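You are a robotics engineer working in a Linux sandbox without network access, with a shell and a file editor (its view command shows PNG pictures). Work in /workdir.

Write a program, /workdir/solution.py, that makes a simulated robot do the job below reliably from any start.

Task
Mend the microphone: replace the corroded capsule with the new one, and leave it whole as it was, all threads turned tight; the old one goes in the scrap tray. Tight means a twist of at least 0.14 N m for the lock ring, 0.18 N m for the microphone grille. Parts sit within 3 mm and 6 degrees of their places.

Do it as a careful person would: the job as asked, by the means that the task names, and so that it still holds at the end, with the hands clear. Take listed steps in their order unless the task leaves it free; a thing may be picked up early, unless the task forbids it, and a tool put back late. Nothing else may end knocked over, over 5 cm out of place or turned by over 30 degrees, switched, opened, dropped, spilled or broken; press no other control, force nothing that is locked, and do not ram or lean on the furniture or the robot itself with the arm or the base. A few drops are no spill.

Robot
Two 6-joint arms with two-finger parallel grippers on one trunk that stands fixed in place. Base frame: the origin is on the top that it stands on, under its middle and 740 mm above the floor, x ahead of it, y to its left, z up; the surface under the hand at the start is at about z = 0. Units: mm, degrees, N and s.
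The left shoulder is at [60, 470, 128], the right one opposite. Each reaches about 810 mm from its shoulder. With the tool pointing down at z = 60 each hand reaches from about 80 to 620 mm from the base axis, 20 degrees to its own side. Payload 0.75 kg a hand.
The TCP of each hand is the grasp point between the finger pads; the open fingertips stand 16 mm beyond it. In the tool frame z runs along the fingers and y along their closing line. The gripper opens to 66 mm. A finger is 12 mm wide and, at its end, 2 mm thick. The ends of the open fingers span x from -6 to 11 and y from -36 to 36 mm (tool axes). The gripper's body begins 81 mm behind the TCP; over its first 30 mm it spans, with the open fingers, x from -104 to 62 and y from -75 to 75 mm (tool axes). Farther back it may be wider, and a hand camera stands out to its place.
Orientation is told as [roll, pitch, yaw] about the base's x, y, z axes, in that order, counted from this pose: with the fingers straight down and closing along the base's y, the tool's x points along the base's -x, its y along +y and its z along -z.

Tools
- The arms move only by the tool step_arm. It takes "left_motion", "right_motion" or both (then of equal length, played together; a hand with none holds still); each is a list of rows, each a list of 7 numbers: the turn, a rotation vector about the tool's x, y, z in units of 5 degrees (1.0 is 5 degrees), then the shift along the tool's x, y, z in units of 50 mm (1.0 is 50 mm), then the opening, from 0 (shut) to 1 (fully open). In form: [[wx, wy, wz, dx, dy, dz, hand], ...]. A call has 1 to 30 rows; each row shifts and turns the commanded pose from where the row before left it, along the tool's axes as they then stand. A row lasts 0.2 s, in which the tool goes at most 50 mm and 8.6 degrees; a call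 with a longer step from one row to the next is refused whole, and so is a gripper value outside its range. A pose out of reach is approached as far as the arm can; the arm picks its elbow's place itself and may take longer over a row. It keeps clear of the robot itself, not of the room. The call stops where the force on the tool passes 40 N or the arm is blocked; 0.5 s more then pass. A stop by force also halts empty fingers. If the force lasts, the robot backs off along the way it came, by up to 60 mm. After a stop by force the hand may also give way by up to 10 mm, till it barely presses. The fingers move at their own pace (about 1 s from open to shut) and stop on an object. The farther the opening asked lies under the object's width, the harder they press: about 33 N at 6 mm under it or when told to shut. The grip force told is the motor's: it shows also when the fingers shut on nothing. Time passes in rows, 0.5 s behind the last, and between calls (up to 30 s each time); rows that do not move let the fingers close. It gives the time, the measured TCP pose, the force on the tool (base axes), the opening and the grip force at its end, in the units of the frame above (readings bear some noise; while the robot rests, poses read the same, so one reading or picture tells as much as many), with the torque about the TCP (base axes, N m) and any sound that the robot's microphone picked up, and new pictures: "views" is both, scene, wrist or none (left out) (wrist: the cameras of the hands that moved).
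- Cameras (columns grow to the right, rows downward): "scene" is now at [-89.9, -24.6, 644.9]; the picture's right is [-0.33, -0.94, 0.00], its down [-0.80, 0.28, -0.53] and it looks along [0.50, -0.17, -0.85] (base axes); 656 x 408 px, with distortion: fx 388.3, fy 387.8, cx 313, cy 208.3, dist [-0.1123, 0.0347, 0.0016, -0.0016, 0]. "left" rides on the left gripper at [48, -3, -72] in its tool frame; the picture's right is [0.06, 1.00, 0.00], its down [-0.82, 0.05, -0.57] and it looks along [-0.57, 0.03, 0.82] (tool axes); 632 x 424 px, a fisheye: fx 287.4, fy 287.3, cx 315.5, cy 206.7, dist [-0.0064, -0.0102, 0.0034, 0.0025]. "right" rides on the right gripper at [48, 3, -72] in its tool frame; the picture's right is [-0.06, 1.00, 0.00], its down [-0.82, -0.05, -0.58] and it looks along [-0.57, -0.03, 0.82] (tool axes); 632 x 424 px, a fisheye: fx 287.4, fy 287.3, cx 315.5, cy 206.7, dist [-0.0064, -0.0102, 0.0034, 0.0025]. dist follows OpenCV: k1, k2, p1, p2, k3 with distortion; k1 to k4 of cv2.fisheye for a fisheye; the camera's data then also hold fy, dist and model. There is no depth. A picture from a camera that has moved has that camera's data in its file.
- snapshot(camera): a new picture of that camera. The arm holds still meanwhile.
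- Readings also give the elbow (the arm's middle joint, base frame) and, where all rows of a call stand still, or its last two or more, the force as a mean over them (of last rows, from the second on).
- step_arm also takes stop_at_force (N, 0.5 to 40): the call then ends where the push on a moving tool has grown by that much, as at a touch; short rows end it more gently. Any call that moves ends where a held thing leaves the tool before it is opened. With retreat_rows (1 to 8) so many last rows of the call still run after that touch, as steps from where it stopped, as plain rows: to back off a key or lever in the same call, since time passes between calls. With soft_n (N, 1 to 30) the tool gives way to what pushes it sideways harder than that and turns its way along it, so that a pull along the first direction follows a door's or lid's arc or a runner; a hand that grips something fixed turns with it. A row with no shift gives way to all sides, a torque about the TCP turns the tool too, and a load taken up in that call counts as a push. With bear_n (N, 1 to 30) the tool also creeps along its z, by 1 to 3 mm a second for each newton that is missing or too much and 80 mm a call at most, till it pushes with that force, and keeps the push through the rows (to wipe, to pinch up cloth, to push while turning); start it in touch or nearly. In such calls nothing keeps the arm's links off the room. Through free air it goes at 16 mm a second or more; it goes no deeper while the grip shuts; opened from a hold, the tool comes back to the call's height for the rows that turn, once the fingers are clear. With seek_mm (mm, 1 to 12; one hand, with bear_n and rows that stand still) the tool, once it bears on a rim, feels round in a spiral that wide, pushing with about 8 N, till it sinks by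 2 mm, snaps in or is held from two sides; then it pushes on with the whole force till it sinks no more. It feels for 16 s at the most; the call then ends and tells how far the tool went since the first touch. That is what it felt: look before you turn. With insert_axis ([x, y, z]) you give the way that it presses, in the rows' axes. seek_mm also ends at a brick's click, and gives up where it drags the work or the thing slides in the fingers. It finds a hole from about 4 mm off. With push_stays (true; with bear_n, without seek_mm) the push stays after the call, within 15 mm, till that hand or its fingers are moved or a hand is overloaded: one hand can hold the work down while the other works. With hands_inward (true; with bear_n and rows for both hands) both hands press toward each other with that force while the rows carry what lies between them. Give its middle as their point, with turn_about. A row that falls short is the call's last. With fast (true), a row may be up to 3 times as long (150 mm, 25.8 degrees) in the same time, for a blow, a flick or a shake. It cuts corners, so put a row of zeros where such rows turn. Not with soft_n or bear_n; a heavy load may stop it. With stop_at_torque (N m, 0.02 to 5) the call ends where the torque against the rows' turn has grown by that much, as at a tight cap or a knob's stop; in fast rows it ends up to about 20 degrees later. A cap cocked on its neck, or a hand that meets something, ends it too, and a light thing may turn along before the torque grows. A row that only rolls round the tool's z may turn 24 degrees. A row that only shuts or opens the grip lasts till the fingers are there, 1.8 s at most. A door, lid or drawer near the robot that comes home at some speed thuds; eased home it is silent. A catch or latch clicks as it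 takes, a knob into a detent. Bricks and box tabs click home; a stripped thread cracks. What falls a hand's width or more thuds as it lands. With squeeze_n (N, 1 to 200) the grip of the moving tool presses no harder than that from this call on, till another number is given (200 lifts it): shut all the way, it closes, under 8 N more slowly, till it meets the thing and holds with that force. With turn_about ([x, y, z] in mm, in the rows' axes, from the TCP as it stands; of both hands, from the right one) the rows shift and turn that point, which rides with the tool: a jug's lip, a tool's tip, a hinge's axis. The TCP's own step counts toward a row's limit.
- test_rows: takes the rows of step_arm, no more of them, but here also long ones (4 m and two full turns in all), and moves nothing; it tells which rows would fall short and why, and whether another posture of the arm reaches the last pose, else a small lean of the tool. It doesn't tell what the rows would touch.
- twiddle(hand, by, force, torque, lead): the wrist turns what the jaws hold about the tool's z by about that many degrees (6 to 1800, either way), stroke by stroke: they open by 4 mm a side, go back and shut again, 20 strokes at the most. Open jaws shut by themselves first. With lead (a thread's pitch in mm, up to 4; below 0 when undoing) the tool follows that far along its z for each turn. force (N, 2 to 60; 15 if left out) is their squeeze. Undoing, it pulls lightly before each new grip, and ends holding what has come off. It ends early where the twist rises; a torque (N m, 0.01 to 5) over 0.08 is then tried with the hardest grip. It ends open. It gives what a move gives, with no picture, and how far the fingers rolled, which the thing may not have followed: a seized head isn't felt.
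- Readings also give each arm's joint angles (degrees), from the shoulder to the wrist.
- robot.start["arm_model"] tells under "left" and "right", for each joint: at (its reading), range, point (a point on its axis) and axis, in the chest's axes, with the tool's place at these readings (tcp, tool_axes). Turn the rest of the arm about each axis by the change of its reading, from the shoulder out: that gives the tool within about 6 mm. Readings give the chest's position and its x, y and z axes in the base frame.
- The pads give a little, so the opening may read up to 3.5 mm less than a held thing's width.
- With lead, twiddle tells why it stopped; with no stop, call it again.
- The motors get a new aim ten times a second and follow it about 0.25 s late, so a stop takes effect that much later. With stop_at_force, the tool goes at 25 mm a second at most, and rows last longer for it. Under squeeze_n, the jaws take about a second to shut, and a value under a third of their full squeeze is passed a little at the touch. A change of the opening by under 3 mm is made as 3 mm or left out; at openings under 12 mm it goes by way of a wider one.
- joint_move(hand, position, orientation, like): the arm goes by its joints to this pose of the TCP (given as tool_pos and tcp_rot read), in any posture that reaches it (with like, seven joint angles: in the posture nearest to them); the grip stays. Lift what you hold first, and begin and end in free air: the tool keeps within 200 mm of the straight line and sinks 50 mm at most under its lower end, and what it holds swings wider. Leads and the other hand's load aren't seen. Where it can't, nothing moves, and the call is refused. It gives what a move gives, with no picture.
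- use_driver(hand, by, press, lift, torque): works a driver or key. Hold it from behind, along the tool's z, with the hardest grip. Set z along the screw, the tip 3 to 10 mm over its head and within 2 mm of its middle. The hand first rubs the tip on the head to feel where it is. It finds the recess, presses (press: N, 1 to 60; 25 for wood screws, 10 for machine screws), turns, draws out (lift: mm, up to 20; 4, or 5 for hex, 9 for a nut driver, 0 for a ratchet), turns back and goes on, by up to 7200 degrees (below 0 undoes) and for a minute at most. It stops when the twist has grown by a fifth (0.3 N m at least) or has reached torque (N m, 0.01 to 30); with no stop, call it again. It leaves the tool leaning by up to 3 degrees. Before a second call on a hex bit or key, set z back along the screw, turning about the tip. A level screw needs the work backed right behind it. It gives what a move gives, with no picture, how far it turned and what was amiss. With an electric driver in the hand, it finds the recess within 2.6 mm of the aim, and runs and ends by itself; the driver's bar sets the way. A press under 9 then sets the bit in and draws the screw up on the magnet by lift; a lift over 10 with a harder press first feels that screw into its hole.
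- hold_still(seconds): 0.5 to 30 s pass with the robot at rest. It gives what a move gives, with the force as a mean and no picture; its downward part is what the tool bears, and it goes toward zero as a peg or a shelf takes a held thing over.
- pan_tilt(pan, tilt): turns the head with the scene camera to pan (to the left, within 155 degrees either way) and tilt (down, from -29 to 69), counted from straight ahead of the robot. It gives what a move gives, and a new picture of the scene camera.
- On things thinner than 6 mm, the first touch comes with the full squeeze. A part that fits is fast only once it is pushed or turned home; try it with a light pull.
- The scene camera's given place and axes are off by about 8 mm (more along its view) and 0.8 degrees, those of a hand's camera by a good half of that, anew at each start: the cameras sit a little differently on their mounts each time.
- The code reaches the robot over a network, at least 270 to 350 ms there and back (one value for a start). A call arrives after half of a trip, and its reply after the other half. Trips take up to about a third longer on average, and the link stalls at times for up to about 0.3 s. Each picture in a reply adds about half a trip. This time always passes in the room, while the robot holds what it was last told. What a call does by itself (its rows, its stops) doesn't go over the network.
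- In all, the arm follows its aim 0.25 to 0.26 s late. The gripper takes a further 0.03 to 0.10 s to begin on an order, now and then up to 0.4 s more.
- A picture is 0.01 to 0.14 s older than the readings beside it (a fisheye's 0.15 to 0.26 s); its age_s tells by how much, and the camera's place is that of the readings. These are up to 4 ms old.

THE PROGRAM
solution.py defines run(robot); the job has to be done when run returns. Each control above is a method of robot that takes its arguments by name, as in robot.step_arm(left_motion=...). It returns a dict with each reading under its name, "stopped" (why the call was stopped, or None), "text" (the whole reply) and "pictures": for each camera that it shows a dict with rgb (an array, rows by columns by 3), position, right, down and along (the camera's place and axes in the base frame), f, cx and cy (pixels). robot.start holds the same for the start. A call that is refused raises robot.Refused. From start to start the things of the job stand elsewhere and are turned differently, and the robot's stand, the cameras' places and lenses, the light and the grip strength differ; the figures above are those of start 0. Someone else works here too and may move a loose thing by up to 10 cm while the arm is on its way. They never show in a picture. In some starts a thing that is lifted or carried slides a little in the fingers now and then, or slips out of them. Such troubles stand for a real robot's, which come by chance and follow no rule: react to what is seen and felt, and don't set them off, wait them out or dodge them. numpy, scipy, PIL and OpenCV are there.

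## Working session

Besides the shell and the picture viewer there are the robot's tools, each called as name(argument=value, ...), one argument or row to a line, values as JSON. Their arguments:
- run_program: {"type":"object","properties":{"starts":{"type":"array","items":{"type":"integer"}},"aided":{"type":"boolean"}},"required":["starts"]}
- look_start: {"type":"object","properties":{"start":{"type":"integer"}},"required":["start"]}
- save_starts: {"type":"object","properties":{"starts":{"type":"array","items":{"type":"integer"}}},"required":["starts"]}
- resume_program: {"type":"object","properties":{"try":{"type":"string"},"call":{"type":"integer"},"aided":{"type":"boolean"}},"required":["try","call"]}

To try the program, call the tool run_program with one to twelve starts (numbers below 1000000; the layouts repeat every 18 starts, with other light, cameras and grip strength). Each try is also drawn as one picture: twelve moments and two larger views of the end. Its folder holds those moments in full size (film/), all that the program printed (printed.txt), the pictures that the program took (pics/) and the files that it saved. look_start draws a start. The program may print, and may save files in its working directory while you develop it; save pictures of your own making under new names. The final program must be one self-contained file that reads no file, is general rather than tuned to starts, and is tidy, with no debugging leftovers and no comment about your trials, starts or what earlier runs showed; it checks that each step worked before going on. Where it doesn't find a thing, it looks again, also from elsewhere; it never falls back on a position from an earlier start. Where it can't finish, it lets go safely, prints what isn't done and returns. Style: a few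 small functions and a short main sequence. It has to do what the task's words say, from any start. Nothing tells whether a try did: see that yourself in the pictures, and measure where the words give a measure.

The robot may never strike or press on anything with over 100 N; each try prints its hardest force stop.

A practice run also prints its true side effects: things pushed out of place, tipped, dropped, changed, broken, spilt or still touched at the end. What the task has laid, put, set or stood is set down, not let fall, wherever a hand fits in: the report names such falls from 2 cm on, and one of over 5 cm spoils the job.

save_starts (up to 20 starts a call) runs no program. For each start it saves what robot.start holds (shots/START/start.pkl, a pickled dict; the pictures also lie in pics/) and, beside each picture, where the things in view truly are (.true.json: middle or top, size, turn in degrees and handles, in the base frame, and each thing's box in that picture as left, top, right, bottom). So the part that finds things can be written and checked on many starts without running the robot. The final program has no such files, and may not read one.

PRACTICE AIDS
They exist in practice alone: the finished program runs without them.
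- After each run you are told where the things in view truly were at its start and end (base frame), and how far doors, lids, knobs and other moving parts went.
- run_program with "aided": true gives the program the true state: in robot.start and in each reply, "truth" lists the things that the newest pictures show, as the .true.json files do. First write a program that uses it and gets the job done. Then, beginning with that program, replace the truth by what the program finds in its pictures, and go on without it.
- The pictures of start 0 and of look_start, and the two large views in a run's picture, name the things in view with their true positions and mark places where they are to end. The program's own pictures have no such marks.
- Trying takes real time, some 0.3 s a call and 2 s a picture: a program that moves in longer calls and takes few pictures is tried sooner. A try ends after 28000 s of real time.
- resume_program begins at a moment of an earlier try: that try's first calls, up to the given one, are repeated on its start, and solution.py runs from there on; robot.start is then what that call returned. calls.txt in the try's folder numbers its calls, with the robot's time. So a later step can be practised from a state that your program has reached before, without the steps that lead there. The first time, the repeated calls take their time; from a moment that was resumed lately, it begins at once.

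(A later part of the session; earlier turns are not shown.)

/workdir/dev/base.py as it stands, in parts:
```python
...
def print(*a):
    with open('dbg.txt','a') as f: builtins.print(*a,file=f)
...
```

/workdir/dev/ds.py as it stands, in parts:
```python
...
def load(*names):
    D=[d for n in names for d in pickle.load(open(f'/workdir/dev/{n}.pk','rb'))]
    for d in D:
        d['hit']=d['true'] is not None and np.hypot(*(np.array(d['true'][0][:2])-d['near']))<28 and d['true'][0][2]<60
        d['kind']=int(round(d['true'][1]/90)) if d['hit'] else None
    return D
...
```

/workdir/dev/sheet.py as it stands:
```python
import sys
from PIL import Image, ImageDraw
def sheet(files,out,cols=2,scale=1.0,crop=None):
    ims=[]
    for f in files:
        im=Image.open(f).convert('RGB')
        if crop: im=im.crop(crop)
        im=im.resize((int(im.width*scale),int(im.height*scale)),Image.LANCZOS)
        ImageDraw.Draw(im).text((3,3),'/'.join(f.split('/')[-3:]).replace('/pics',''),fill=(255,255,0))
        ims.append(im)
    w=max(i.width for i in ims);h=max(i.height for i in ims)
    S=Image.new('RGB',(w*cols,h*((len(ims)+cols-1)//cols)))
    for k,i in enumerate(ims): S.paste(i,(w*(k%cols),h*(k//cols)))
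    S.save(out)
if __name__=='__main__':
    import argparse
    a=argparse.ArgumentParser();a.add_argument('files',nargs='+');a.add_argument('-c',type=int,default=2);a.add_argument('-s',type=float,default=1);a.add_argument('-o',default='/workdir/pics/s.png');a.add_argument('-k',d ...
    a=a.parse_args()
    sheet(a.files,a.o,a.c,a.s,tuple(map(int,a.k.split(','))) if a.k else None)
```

View /workdir/runs/068_start6020/film.png

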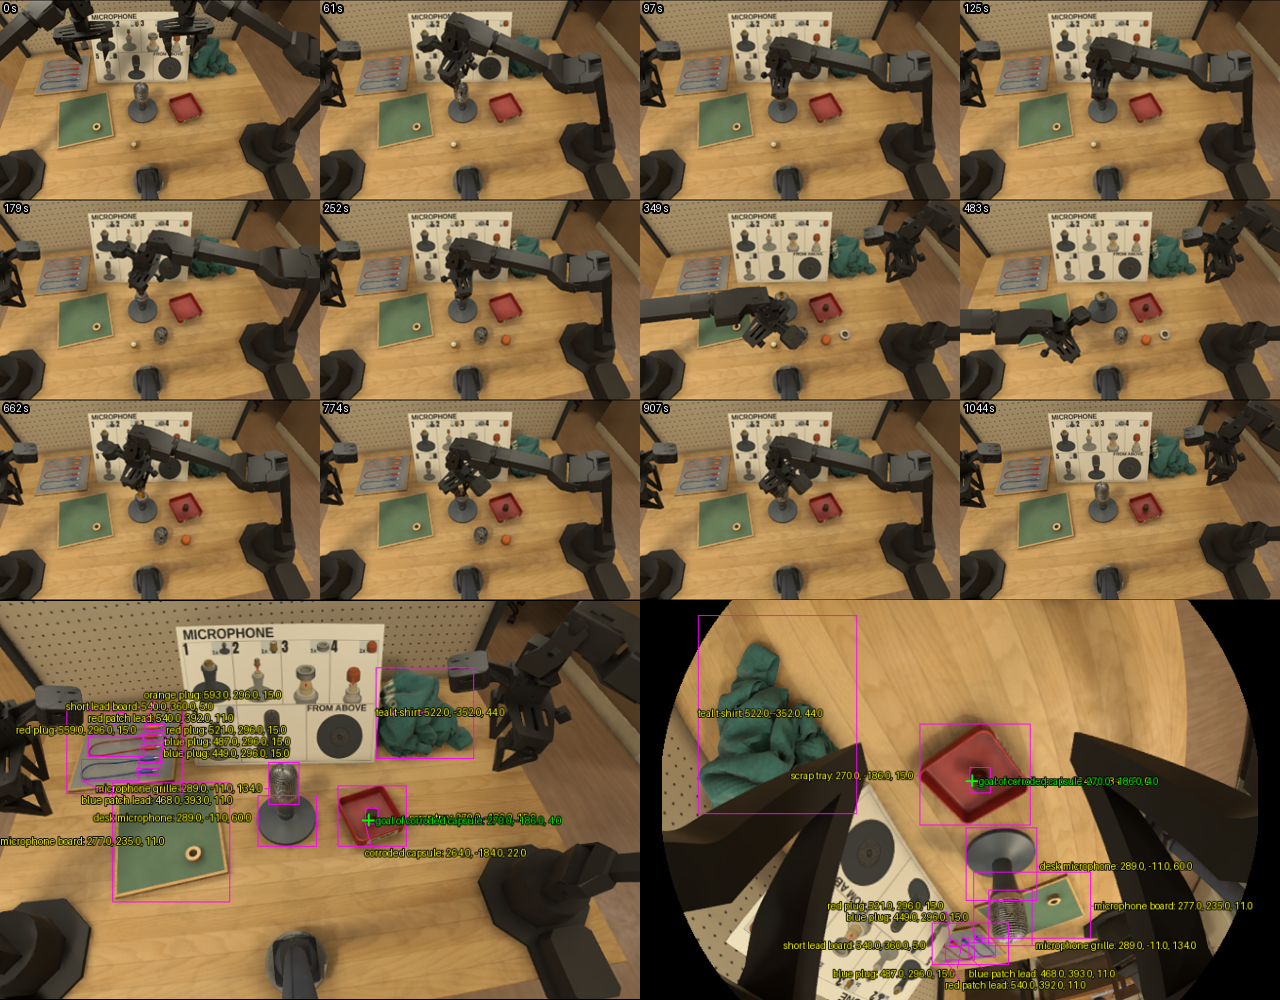

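```bash
cd /workdir && sed -n '1,5p' runs/068_start6020/calls.txt | cut -c1-250; sed -n '175,250p' runs/068_start6020/calls.txt | cut -c1-200; P=runs/068_start6020/pics; python dev/sheet.py $P/165_right.png $P/177_right.png $P/184_right.png $P/191_right.png $P/194_right.png $P/207_right.png $P/215_right.png $P/220_left.png $P/225_left.png $P/229_left.png $P/235_right.png $P/240_left.png $P/245_left.png $P/249_left.png $P/254_left.png $P/263_left.png -c 4 -s 0.55 -k 40,0,600,424
```

```text
1 3.1 s step_arm
2 4.2 s step_arm
3 7.3 s step_arm
4 8.3 s step_arm
5 13.4 s step_arm
175 329.9 s step_arm
176 331.8 s step_arm
177 332.8 s step_arm
178 333.9 s step_arm
179 335.0 s step_arm
180 337.5 s step_arm
181 339.1 s step_arm
182 340.2 s step_arm
183 342.2 s step_arm
184 344.1 s step_arm
185 346.8 s step_arm
186 348.4 s step_arm
187 349.5 s step_arm
188 351.3 s step_arm
189 354.8 s step_arm
190 356.5 s step_arm
191 357.5 s step_arm
192 359.4 s step_arm
193 362.3 s step_arm
194 363.9 s step_arm
195 365.0 s step_arm
196 368.1 s step_arm
197 372.0 s step_arm
198 374.9 s step_arm
199 376.6 s step_arm
200 377.6 s step_arm
201 379.9 s step_arm
202 382.7 s step_arm
203 385.4 s step_arm
204 387.1 s step_arm
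205 388.1 s step_arm
206 390.0 s step_arm
207 393.4 s step_arm
208 395.1 s step_arm
209 396.2 s step_arm
210 398.0 s step_arm
211 401.2 s step_arm
212 402.9 s step_arm
213 403.9 s step_arm
214 406.5 s step_arm
215 410.4 s step_arm
216 411.9 s step_arm
217 412.9 s step_arm
218 415.9 s step_arm
219 417.0 s step_arm
220 422.1 s step_arm
221 423.2 s step_arm
222 427.0 s step_arm
223 431.6 s step_arm
224 433.3 s step_arm
225 434.3 s step_arm
226 436.2 s step_arm
227 440.4 s step_arm
228 442.1 s step_arm
229 443.2 s step_arm
230 445.0 s step_arm
231 449.1 s step_arm
232 450.8 s step_arm
233 451.8 s step_arm
234 454.9 s step_arm
235 458.6 s step_arm
236 460.5 s step_arm
237 461.6 s step_arm
238 463.1 s step_arm
239 464.4 s step_arm
240 465.6 s step_arm
241 466.7 s step_arm
242 468.6 s step_arm
243 471.0 s step_arm
244 472.3 s step_arm
245 474.2 s step_arm
246 475.2 s step_arm
247 477.0 s step_arm
248 478.0 s step_arm
249 479.1 s step_arm
250 480.2 s step_arm
```

View /workdir/pics/s.png

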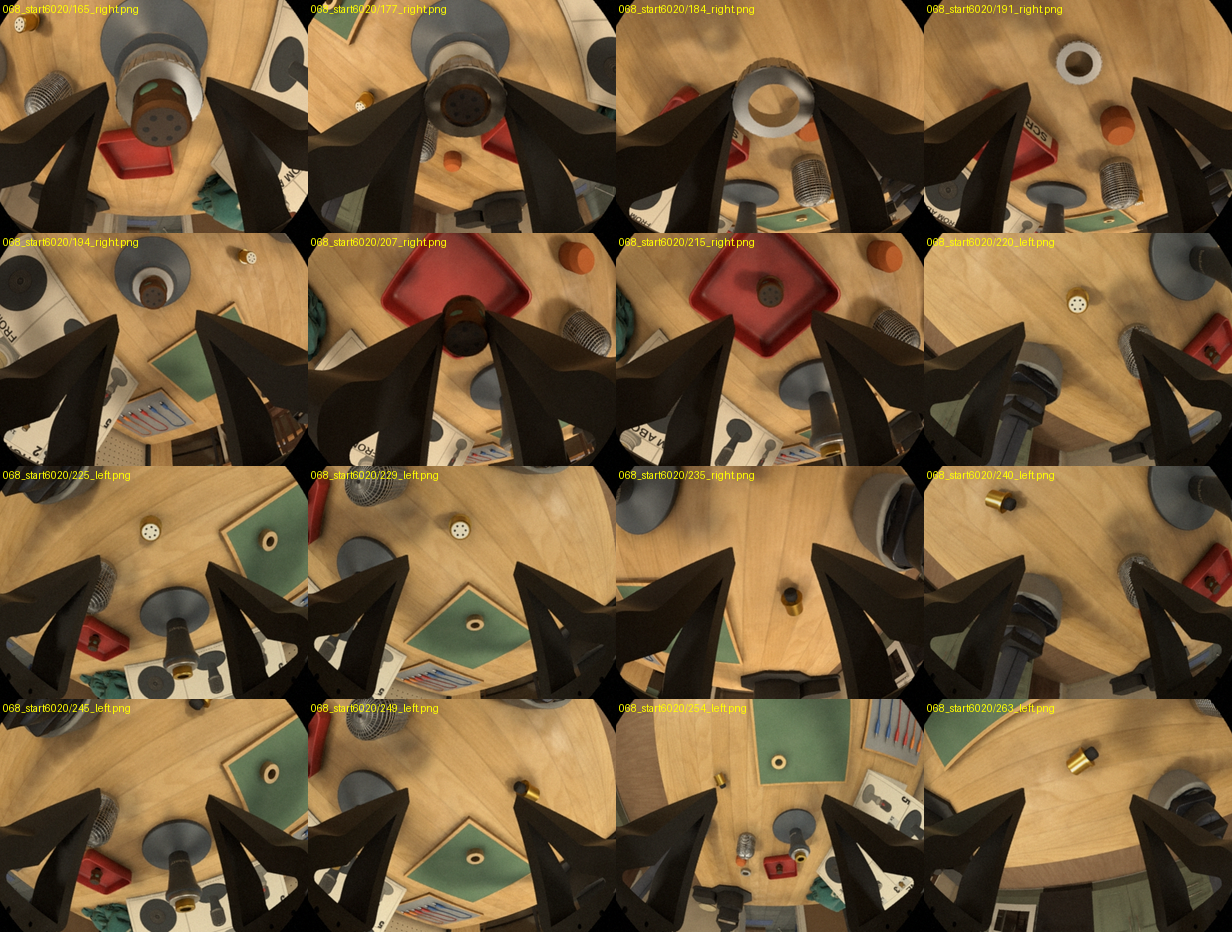

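```bash
cd /workdir && P=runs/068_start6020/pics; python dev/sheet.py $P/027_right.png $P/038_right.png $P/047_right.png $P/058_right.png $P/066_right.png $P/076_right.png $P/086_right.png $P/094_right.png $P/097_right.png $P/110_right.png $P/112_right.png $P/120_right.png $P/124_right.png $P/133_right.png $P/143_right.png $P/154_right.png -c 4 -s 0.55 -k 40,0,600,424; grep -n "isn't where it was\|a move was stopped" solution.py
```

```text
241:            raise Setback("a move was stopped: " + self.link.reading["stopped"])
836:            raise Setback("the microphone isn't where it was")
857:            raise Setback("the scrap tray isn't where it was")
868:            raise Setback(f"the {part.name} isn't where it was")
```

View /workdir/pics/s.png

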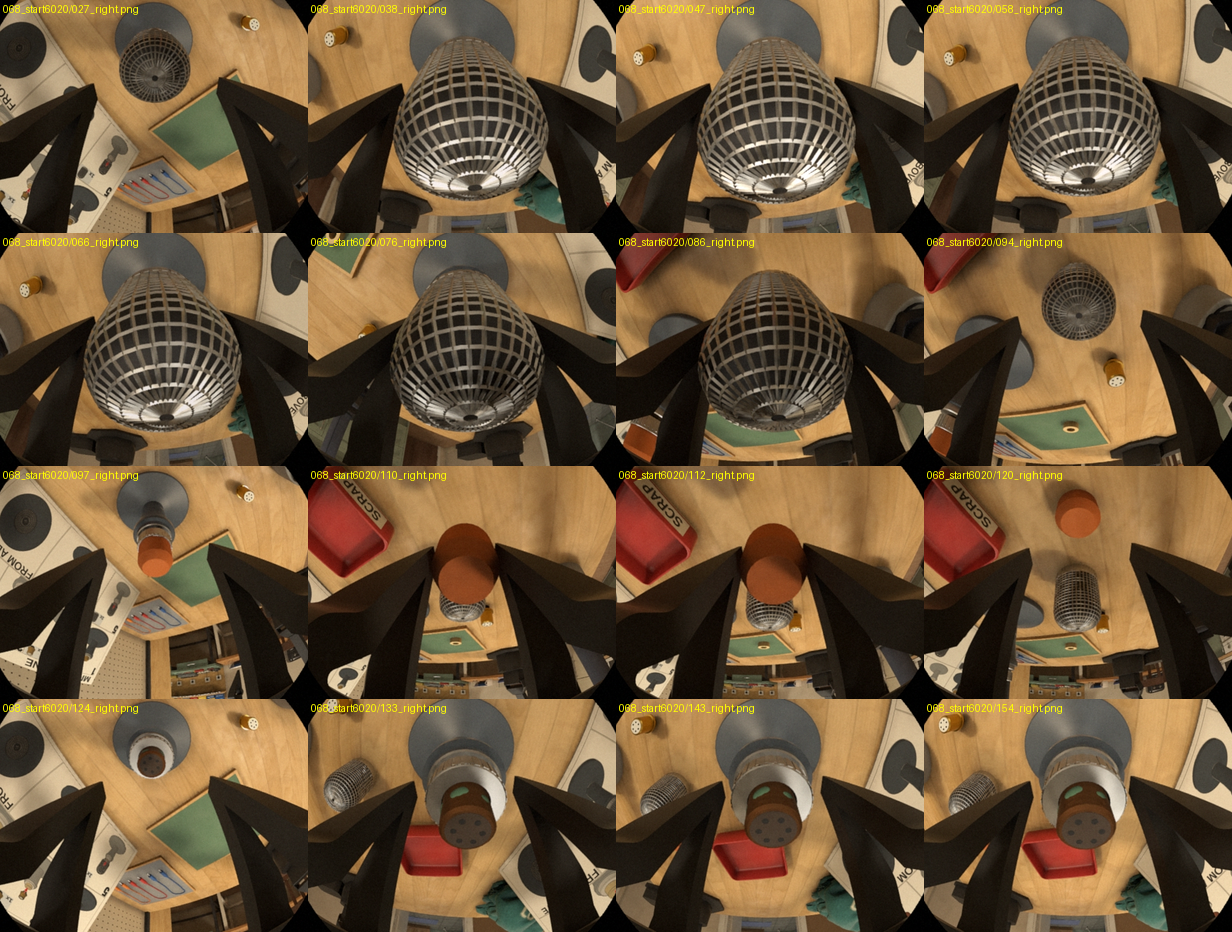

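```bash
cd /workdir && sed -n '825,900p' solution.py; sed -n '1290,1382p' solution.py; cat runs/068_start6020/pics/235_right.json | head -30
```

```text
            cost += 10 * np.clip(radius + (120 if top > 100 else 65) - apart(BENCH, at), 0, None)
        worst = cost.min() + 400
        while cost.min() < worst:
            cell = np.unravel_index(cost.argmin(), cost.shape)
            cost[apart(BENCH, BENCH[cell]) < 45] = np.inf
            yield level(BENCH[cell], self.floor[cell])

    def sight_mic(self, view, reaches=(6, 3, 2)):
        quality, foot, _ = fit_round([view], FOOT, self.mic, reaches=reaches)
        if quality < 0.25:
            self.in_doubt = True
            raise Setback("the microphone isn't where it was")
        self.mic = foot

    def sight_mounted(self, view, part):
        """Check that a part is on the microphone; True if it is down on its seat."""
        self.sight_mic(view, (12, 6, 3, 2))
        part.foot, part.axis, part.mounted = level(self.mic, part.seat), UP, True
        ways, slack = np.c_[[unit(np.cross(UP, part.foot - view.place)), UP], np.zeros((2, 3))], 4.2 if part.soft else 5.5
        for rise in (0, 8, 16):
            quality, foot, _ = fit_round([view], part.marks(), part.foot + UP * rise, ways=ways, reaches=(6, 3, 2))
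            score = likeness([view], part.skin, foot[None], UP)[0]
            true = quality > part.crisp and apart(foot, self.mic) < 3 and foot[2] > part.seat - slack
            if score > part.alike and (true or part.soft):
                return true and foot[2] < part.seat + slack
        part.mounted = part.known = False
        raise Setback(f"the {part.name} isn't on the microphone")

    def sight_tray(self, view):
        floor = colours_at(view, np.array([self.tray + circle(radius, TRAY_FLOOR, 30) for radius in (20, 30)]))
        if (floor < ORANGE).mean() > 0.08:
            self.in_doubt = True
            raise Setback("the scrap tray isn't where it was")

    def sight_part(self, view, part):
        """Measure a loose part before or after a hand is on it, and check which way up it is."""
        self.hide_others([view], part)
        score, foot, axis = measure([view], part, part.middle(), part.axis, 14)
        flipped = measure([view], part, part.middle(), -part.axis, 14)[0] if round(part.axis[2]) else 0
        if score > max(part.plain, flipped - 0.2):
            part.foot, part.axis = foot, axis
        elif score < 0.4 * part.plain or part.axis[2] > 0.9 and not part.inspected:
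            part.known = False
            raise Setback(f"the {part.name} isn't where it was")

    def hide_others(self, views, part):
        stem = [(22, 0), (22, SOCKET_TOP)]
        for view in views:
            hide(view, GREY, MAST, np.zeros(3))
            for colour, shape in ((GREY, FOOT[0][0]), (GREY, stem), (BRASS, stem)):
                hide(view, colour, shape, self.mic)
            for other in self.parts:
                if other is not part:
                    hide(view, other.colour, other.profile, level(self.mic, other.seat) if other.mounted else other.foot, other.axis)

    def viewpoints(self, arm, part, near):
        """Three hand poses that show a place from different sides, as close to it as there is room."""
        poses = []
        for z, back in ((125, 0), (125, 70), (SAFE, 0), (SAFE, 110)):
            for axes in (arm.down(near, twist) for twist in range(-120, 121, 20)):
                p = level(near, z) + axes[:, 0] * back
                if self.clearance(part, near, p + hand_points(66) @ axes.T) > 15 and arm.solve(level(p, SAFE), axes, 36) is not None:
                    poses.append((p, axes))
            if len(poses) > 4:
                break
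        return poses[::max((len(poses) - 1) // 2, 1)][:3]

    def inspect(self, part, near):
        """Look closely for a part at a place; gives the best guess at how it rests, and notes one that is sure."""
        arm, views = self.nearest_arms(near)[0], []
        self.use(arm)
        for p, axes in self.viewpoints(arm, part, near):
            with suppress(Setback):
                arm.travel(p, axes)
                views.append(arm.look())
        self.hide_others(views, part)

# ---------------------------------------------------------------- the job

def locate(bench, part):
    """Make sure of where a part is, with empty hands open; what isn't known is looked for."""
    if part.holder:
        with suppress(Setback):
            sight_held(part.holder.look(), part)
    for arm in bench.arms:
        if arm is not part.holder and arm.opening * 66 < part.width:
            arm.grip(part.width + 20)
        if apart(arm.pose()[0], bench.mic) < 30:
            arm.rise(SAFE, 14.0)
    if bench.in_doubt:
        bench.look_again(SURVEY[:3])
    if part.lost() and apart(part.foot, bench.mic) > 40:
        bench.inspect(part, part.foot)
    if part.lost():
        bench.search(part)
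    if part.lost():
        feel_for(bench, part)
    if part.lost():
        bench.search(part, leaning=True)
    if part.lost():
        raise Unfinished(f"the {part.name} can't be found")
    if part.mounted:
        part.foot = level(bench.mic, part.seat)


def bring(bench, part, goal, there):
    """Carry a part toward the place that goal() gives till it is seen to be there(), looking anew after each setback."""
    for tries_left in range(20, -1, -1):
        try:
            locate(bench, part)
            if part.known and there():
                return
            if not tries_left:
                break
            arm, grasp, foot, axis = plan_carry(bench, part, goal())
            if not part.holder:
                bench.use(arm)
                pick(bench, arm, part, grasp)
            put(bench, part, foot, axis)
        except Setback as setback:
            print("Setback:", setback)
    raise Unfinished(f"the {part.name} can't be brought to its place")


def park(bench, part):
    bring(bench, part, lambda: next(bench.free_spots(bench.nearest_arms(bench.mic)[:1], part, bench.mic)),
          lambda: not (part.mounted or part.askew or bench.in_tray(part.middle())))


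def scrap(bench, part):
    """One that has fallen into the tray is taken up again and set down, if a hand can get at it."""
    bring(bench, part, lambda: level(bench.tray, TRAY_FLOOR), lambda: bench.in_tray(part.middle()) and (part.laid or part.misses > 1))


def mount(bench, part):
    bring(bench, part, lambda: level(bench.mic, part.seat + 3.2 * part.pitch), lambda: part.mounted)


def withdraw(bench):
    """Set down what is still held, and take the hands away."""
    for part in bench.parts:
        if part.holder:
            with suppress(Exception):
                park(bench, part)
    for arm in bench.arms:
        with suppress(Setback):
            arm.grip(66)
            arm.rise(SAFE)
    with suppress(Setback):
        bench.use(None)


def run(robot):
    bench = Bench(robot)
    grille, foam, ring, old, new = bench.parts
    try:
        bench.start()
        for part in (grille, foam, ring):
            park(bench, part)
        scrap(bench, old)
        for part in (new, ring, foam, grille):
            mount(bench, part)
        bench.in_doubt, old.known = True, False
        scrap(bench, old)
        print("Done: the new capsule is in, both threads are tight and the old capsule is in the scrap tray.")
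    except Exception as reason:
        astray = [part.name for part in bench.parts if part.mounted == (part is old)]
        print(f"Not done: {reason}." + f" Not where it belongs: {', '.join(astray)}." * bool(astray))
    withdraw(bench)
{"position": [139.0, -12.0, 171.3], "right": [-0.9965, -0.0826, 0.0136], "down": [-0.062, 0.8374, 0.5432], "along": [-0.0563, 0.5404, -0.8395], "f": 287.4, "cx": 315.5, "cy": 206.7, "fy": 287.3, "dist": [-0.0064, -0.0102, 0.0034, 0.0025], "model": "fisheye", "age_s": 0.18}
```

```bash
cd /workdir && P=runs/068_start6020/pics; python dev/sheet.py $P/267_left.png $P/271_left.png $P/276_left.png $P/285_left.png $P/293_left.png $P/297_left.png $P/306_left.png $P/314_left.png $P/318_left.png $P/322_left.png $P/327_left.png $P/331_left.png $P/341_left.png $P/352_left.png $P/356_right.png $P/364_right.png -c 4 -s 0.55 -k 40,0,600,424
```

```text
(no output)
```

View /workdir/pics/s.png

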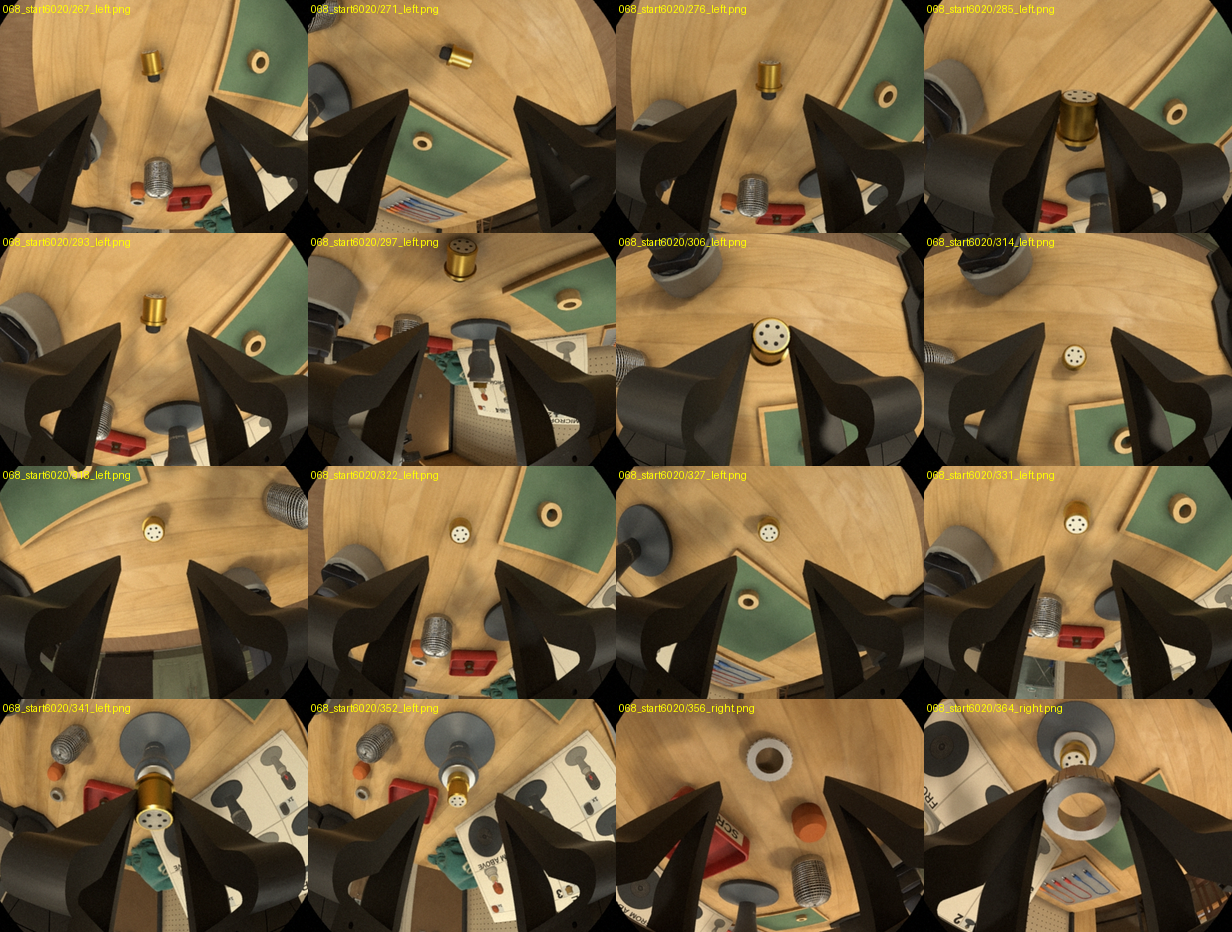

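```bash
cd /workdir && for s in 6012 6013 6015 6020; do echo $s; ls runs/068_start$s/pics | grep png | awk -F_ '$1>60 && $1<150' | tr '\n' ' '; echo; done; python - <<'E'
import json
for n in ['097_right','110_right','112_right','120_right','220_left','225_left','229_left','235_right']:
    print(n, json.load(open(f'runs/068_start6020/pics/{n}.json'))['position'])
E
grep -n "^def pick" -A48 solution.py | head -70; grep -n "^def put" -A45 solution.py; ls runs/068_start6014/pics | grep png | tail -32 | tr '\n' ' '
```

```text
6012
067_right.png 075_right.png 090_right.png 099_right.png 107_right.png 111_right.png 126_right.png 134_right.png 138_right.png 145_right.png 
6013
073_left.png 083_left.png 093_left.png 102_left.png 106_left.png 118_left.png 126_left.png 130_left.png 137_left.png 
6015
061_left.png 071_left.png 080_left.png 090_left.png 098_left.png 101_left.png 115_left.png 123_left.png 127_left.png 134_left.png 147_left.png 
6020
066_right.png 076_right.png 086_right.png 094_right.png 097_right.png 110_right.png 112_right.png 120_right.png 124_right.png 133_right.png 143_right.png 
097_right [224.9, -117.6, 276.1]
110_right [119.5, -229.6, 158.0]
112_right [118.4, -228.3, 146.9]
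120_right [119.2, -228.9, 147.0]
220_left [170.8, 71.9, 195.6]
225_left [96.9, 67.5, 198.8]
229_left [99.9, 7.2, 197.4]
235_right [139.0, -12.0, 171.3]
1064:def pick(bench, arm, part, grasp):
1065-    """Take a part from the bench or off the microphone."""
1066-    p, axes = hand_for(bench, arm, part, grasp, part.foot, part.axis)
1067-    arm.opening, part.grasp, part.known, part.misses = min(1.0, (grasp.width + 20) / 66), grasp, False, part.misses + 1
1068-    arm.travel(hover(p, axes, part.mounted), axes)
1069-    (bench.sight_mounted if part.mounted else bench.sight_part)(arm.look(), part)
1070-    p, axes = hand_for(bench, arm, part, grasp, part.foot, part.axis, like=axes)
1071-    half = part.height / 2 if part.axis[2] else part.radius
1072-    p[2] += max(0, part.middle()[2] - half + 2.5 - (p + hand_points(grasp.width) @ axes.T)[:, 2].min())
1073-    arm.settle(level(p, part.middle()[2] + half + 22), axes, 2.0)
1074-    if not arm.descend(p, axes, 16.0):
1075-        raise Setback(f"the hand met something on its way to the {part.name}")
1076-    if part.mounted and part.pitch:
1077-        unscrew(bench, arm, part)
1078-    else:
1079-        arm.settle(p, axes, 0.8, 8)
1080-        grip_true(arm, part)
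1081-        p, axes = arm.pose()
1082-        foot = axes.T @ (part.foot - p)
1083-        axis = axes.T @ part.axis
1084-        foot[1], axis[1] = grasp.foot[1], grasp.axis[1]
1085-        part.grasp = Grasp(foot, unit(axis), grasp.width)
1086-    part.holder, part.misses, part.margin = arm, 0, MARGIN
1087-    part.laid = part.inspected = False
1088-    if part.mounted:
1089-        part.mounted = False
1090-        arm.rise(bench.mic_top() + 6 + part.hold, 14.0)
1091-
1092-
1093-def sight_held(view, part):
1094-    """Check that a part is still in the fingers; by the rims on its top, measure how it has slid or tipped in them."""
1095-    (p, axes), grasp, marks = view.tool, part.grasp, part.edges.get(1, [])
1096-    if part.holder.width() < grasp.width - part.give() - 1:
1097-        part.foot, part.holder = level(p, 0), None
1098-        raise Setback(f"the {part.name} slipped out")
1099-    foot, axis = view.in_hand(grasp.foot), axes @ grasp.axis
1100-    guesses = [foot - axis * slide for slide in (0, 7, 14)]
1101-    ways = np.r_[np.c_[axes.T, np.zeros((3, 3))], [[0, 0, 0, *axes[:, 1]]]]
1102-    if len(marks) > 1:
1103-        quality, seen, facing = best(fit_round([view], marks, guess, axis, ways, (12, 6, 3, 2)) for guess in guesses)
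1104-        if quality > 0.55:
1105-            part.grasp = Grasp(axes.T @ (seen - p), axes.T @ facing, grasp.width)
1106-    elif marks:
1107-        quality, seen, _ = best(fit_round([view], marks, guess, axis, ways[:3], (8, 5, 3, 2)) for guess in guesses)
1108-        slide = (foot - seen) @ axis
1109-        if quality > 0.75 and 4 < slide < 17 and np.linalg.norm(np.cross(foot - seen, axis)) < 3.5:
1110-            part.grasp = grasp._replace(foot=grasp.foot - grasp.axis * slide)
1111-
1112-
1176:def put(bench, part, foot, axis):
1177-    """Set a held part down, on the microphone or elsewhere, and see that it is there."""
1178-    arm, on_mic, righted = part.holder, apart(foot, bench.mic) < 20, part.axis[2] < 0.9 < axis[2]
1179-    p, axes = hand_for(bench, arm, part, part.grasp, foot, axis)
1180-    arm.travel(hover(p, axes, on_mic), axes)
1181-    view = arm.look()
1182-    sight_held(view, part)
1183-    if on_mic and part.pitch and part.grasp.foot[2] > part.height + 8.5:
1184-        raise Setback(f"the {part.name} has slid to the fingertips")
1185-    if on_mic:
1186-        bench.sight_mic(view, (12, 6, 3, 2))
1187-        foot = level(bench.mic, foot[2])
1188-    elif bench.in_tray(foot):
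1189-        bench.sight_tray(view)
1190-    p, axes = hand_for(bench, arm, part, part.grasp, foot, axis, like=axes)
1191-    if on_mic and part.soft:
1192-        hook_on(bench, arm, part, axes)
1193-    elif on_mic and lower(arm, p, axes, bench.mic_top() + 7 - foot[2], 0.6, min(part.leeway, 13)) > part.leeway:
1194-        raise Setback(f"the {part.name} doesn't go onto the microphone")
1195-    elif not on_mic and lower(arm, p, axes, 12, 3.0) > 15:
1196-        bench.room[apart(BENCH, foot) < 30], bench.in_doubt = 0, True
1197-        raise Setback(f"something lies under the {part.name}")
1198-    arm.grip(part.grasp.width + 20)
1199-    part.foot, part.axis, part.mounted, part.holder, part.askew, part.laid = foot, axis, on_mic, None, False, True
1200-    if on_mic and part.pitch:
1201-        screw(bench, arm, part)
1202-    arm.rise(p[2] + HOVER)
1203-    if on_mic and axes[2, 2] > -0.97:
1204-        arm.move(hover(p, axes, on_mic), axes, 25.0)
1205-    if not on_mic:
1206-        bench.sight_part(arm.look(), part)
1207-    elif not (smooth_down(bench, arm, part) if part.soft else bench.sight_mounted(arm.look(), part)):
1208-        raise Setback(f"the {part.name} isn't seated")
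1209-    part.known = not righted
1210-
1211-
1212-# ---------------------------------------------------------------- threads
1213-
1214-def regrip(bench, arm, part, back, squeeze):
1215-    """Let go, roll back by as many whole flats as an angle holds, and take the part again at its very middle.
1216-
1217-    The hand then bears down a little, so that the microphone keeps its footing.
1218-    """
1219-    rise = np.clip(THREAD - part.wound, 0, THREAD) / 360 * part.pitch
1220-    arm.grip(part.width + 17)
1221-    arm.roll(int(back / part.flat) * part.flat)
349_left.png 372_left.png 376_left.png 380_left.png 384_left.png 389_left.png 393_left.png 393_right.png 395_left.png 395_right.png 397_left.png 397_right.png 402_left.png 406_left.png 410_left.png 414_left.png 433_left.png 454_left.png 464_left.png 473_left.png 482_left.png 489_left.png 505_left.png 509_left.png 509_right.png 511_left.png 511_right.png 513_left.png 513_right.png 518_right.png 522_right.png 526_right.png 
```

```bash
cd /workdir && P=runs/068_start6014/pics; python dev/sheet.py $P/376_left.png $P/380_left.png $P/384_left.png $P/389_left.png $P/393_left.png $P/402_left.png $P/414_left.png $P/433_left.png -c 4 -s 0.55 -k 40,0,600,424; cmp solution.py runs/068_start6014/solution.py && echo "solution.py is the file that was tried"
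```

```text
solution.py is the file that was tried
```

View /workdir/pics/s.png

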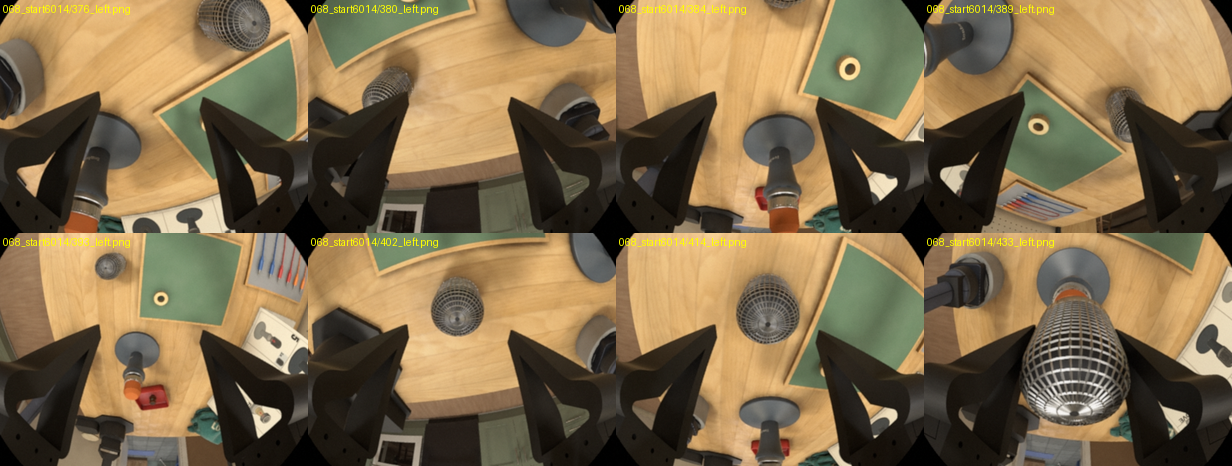

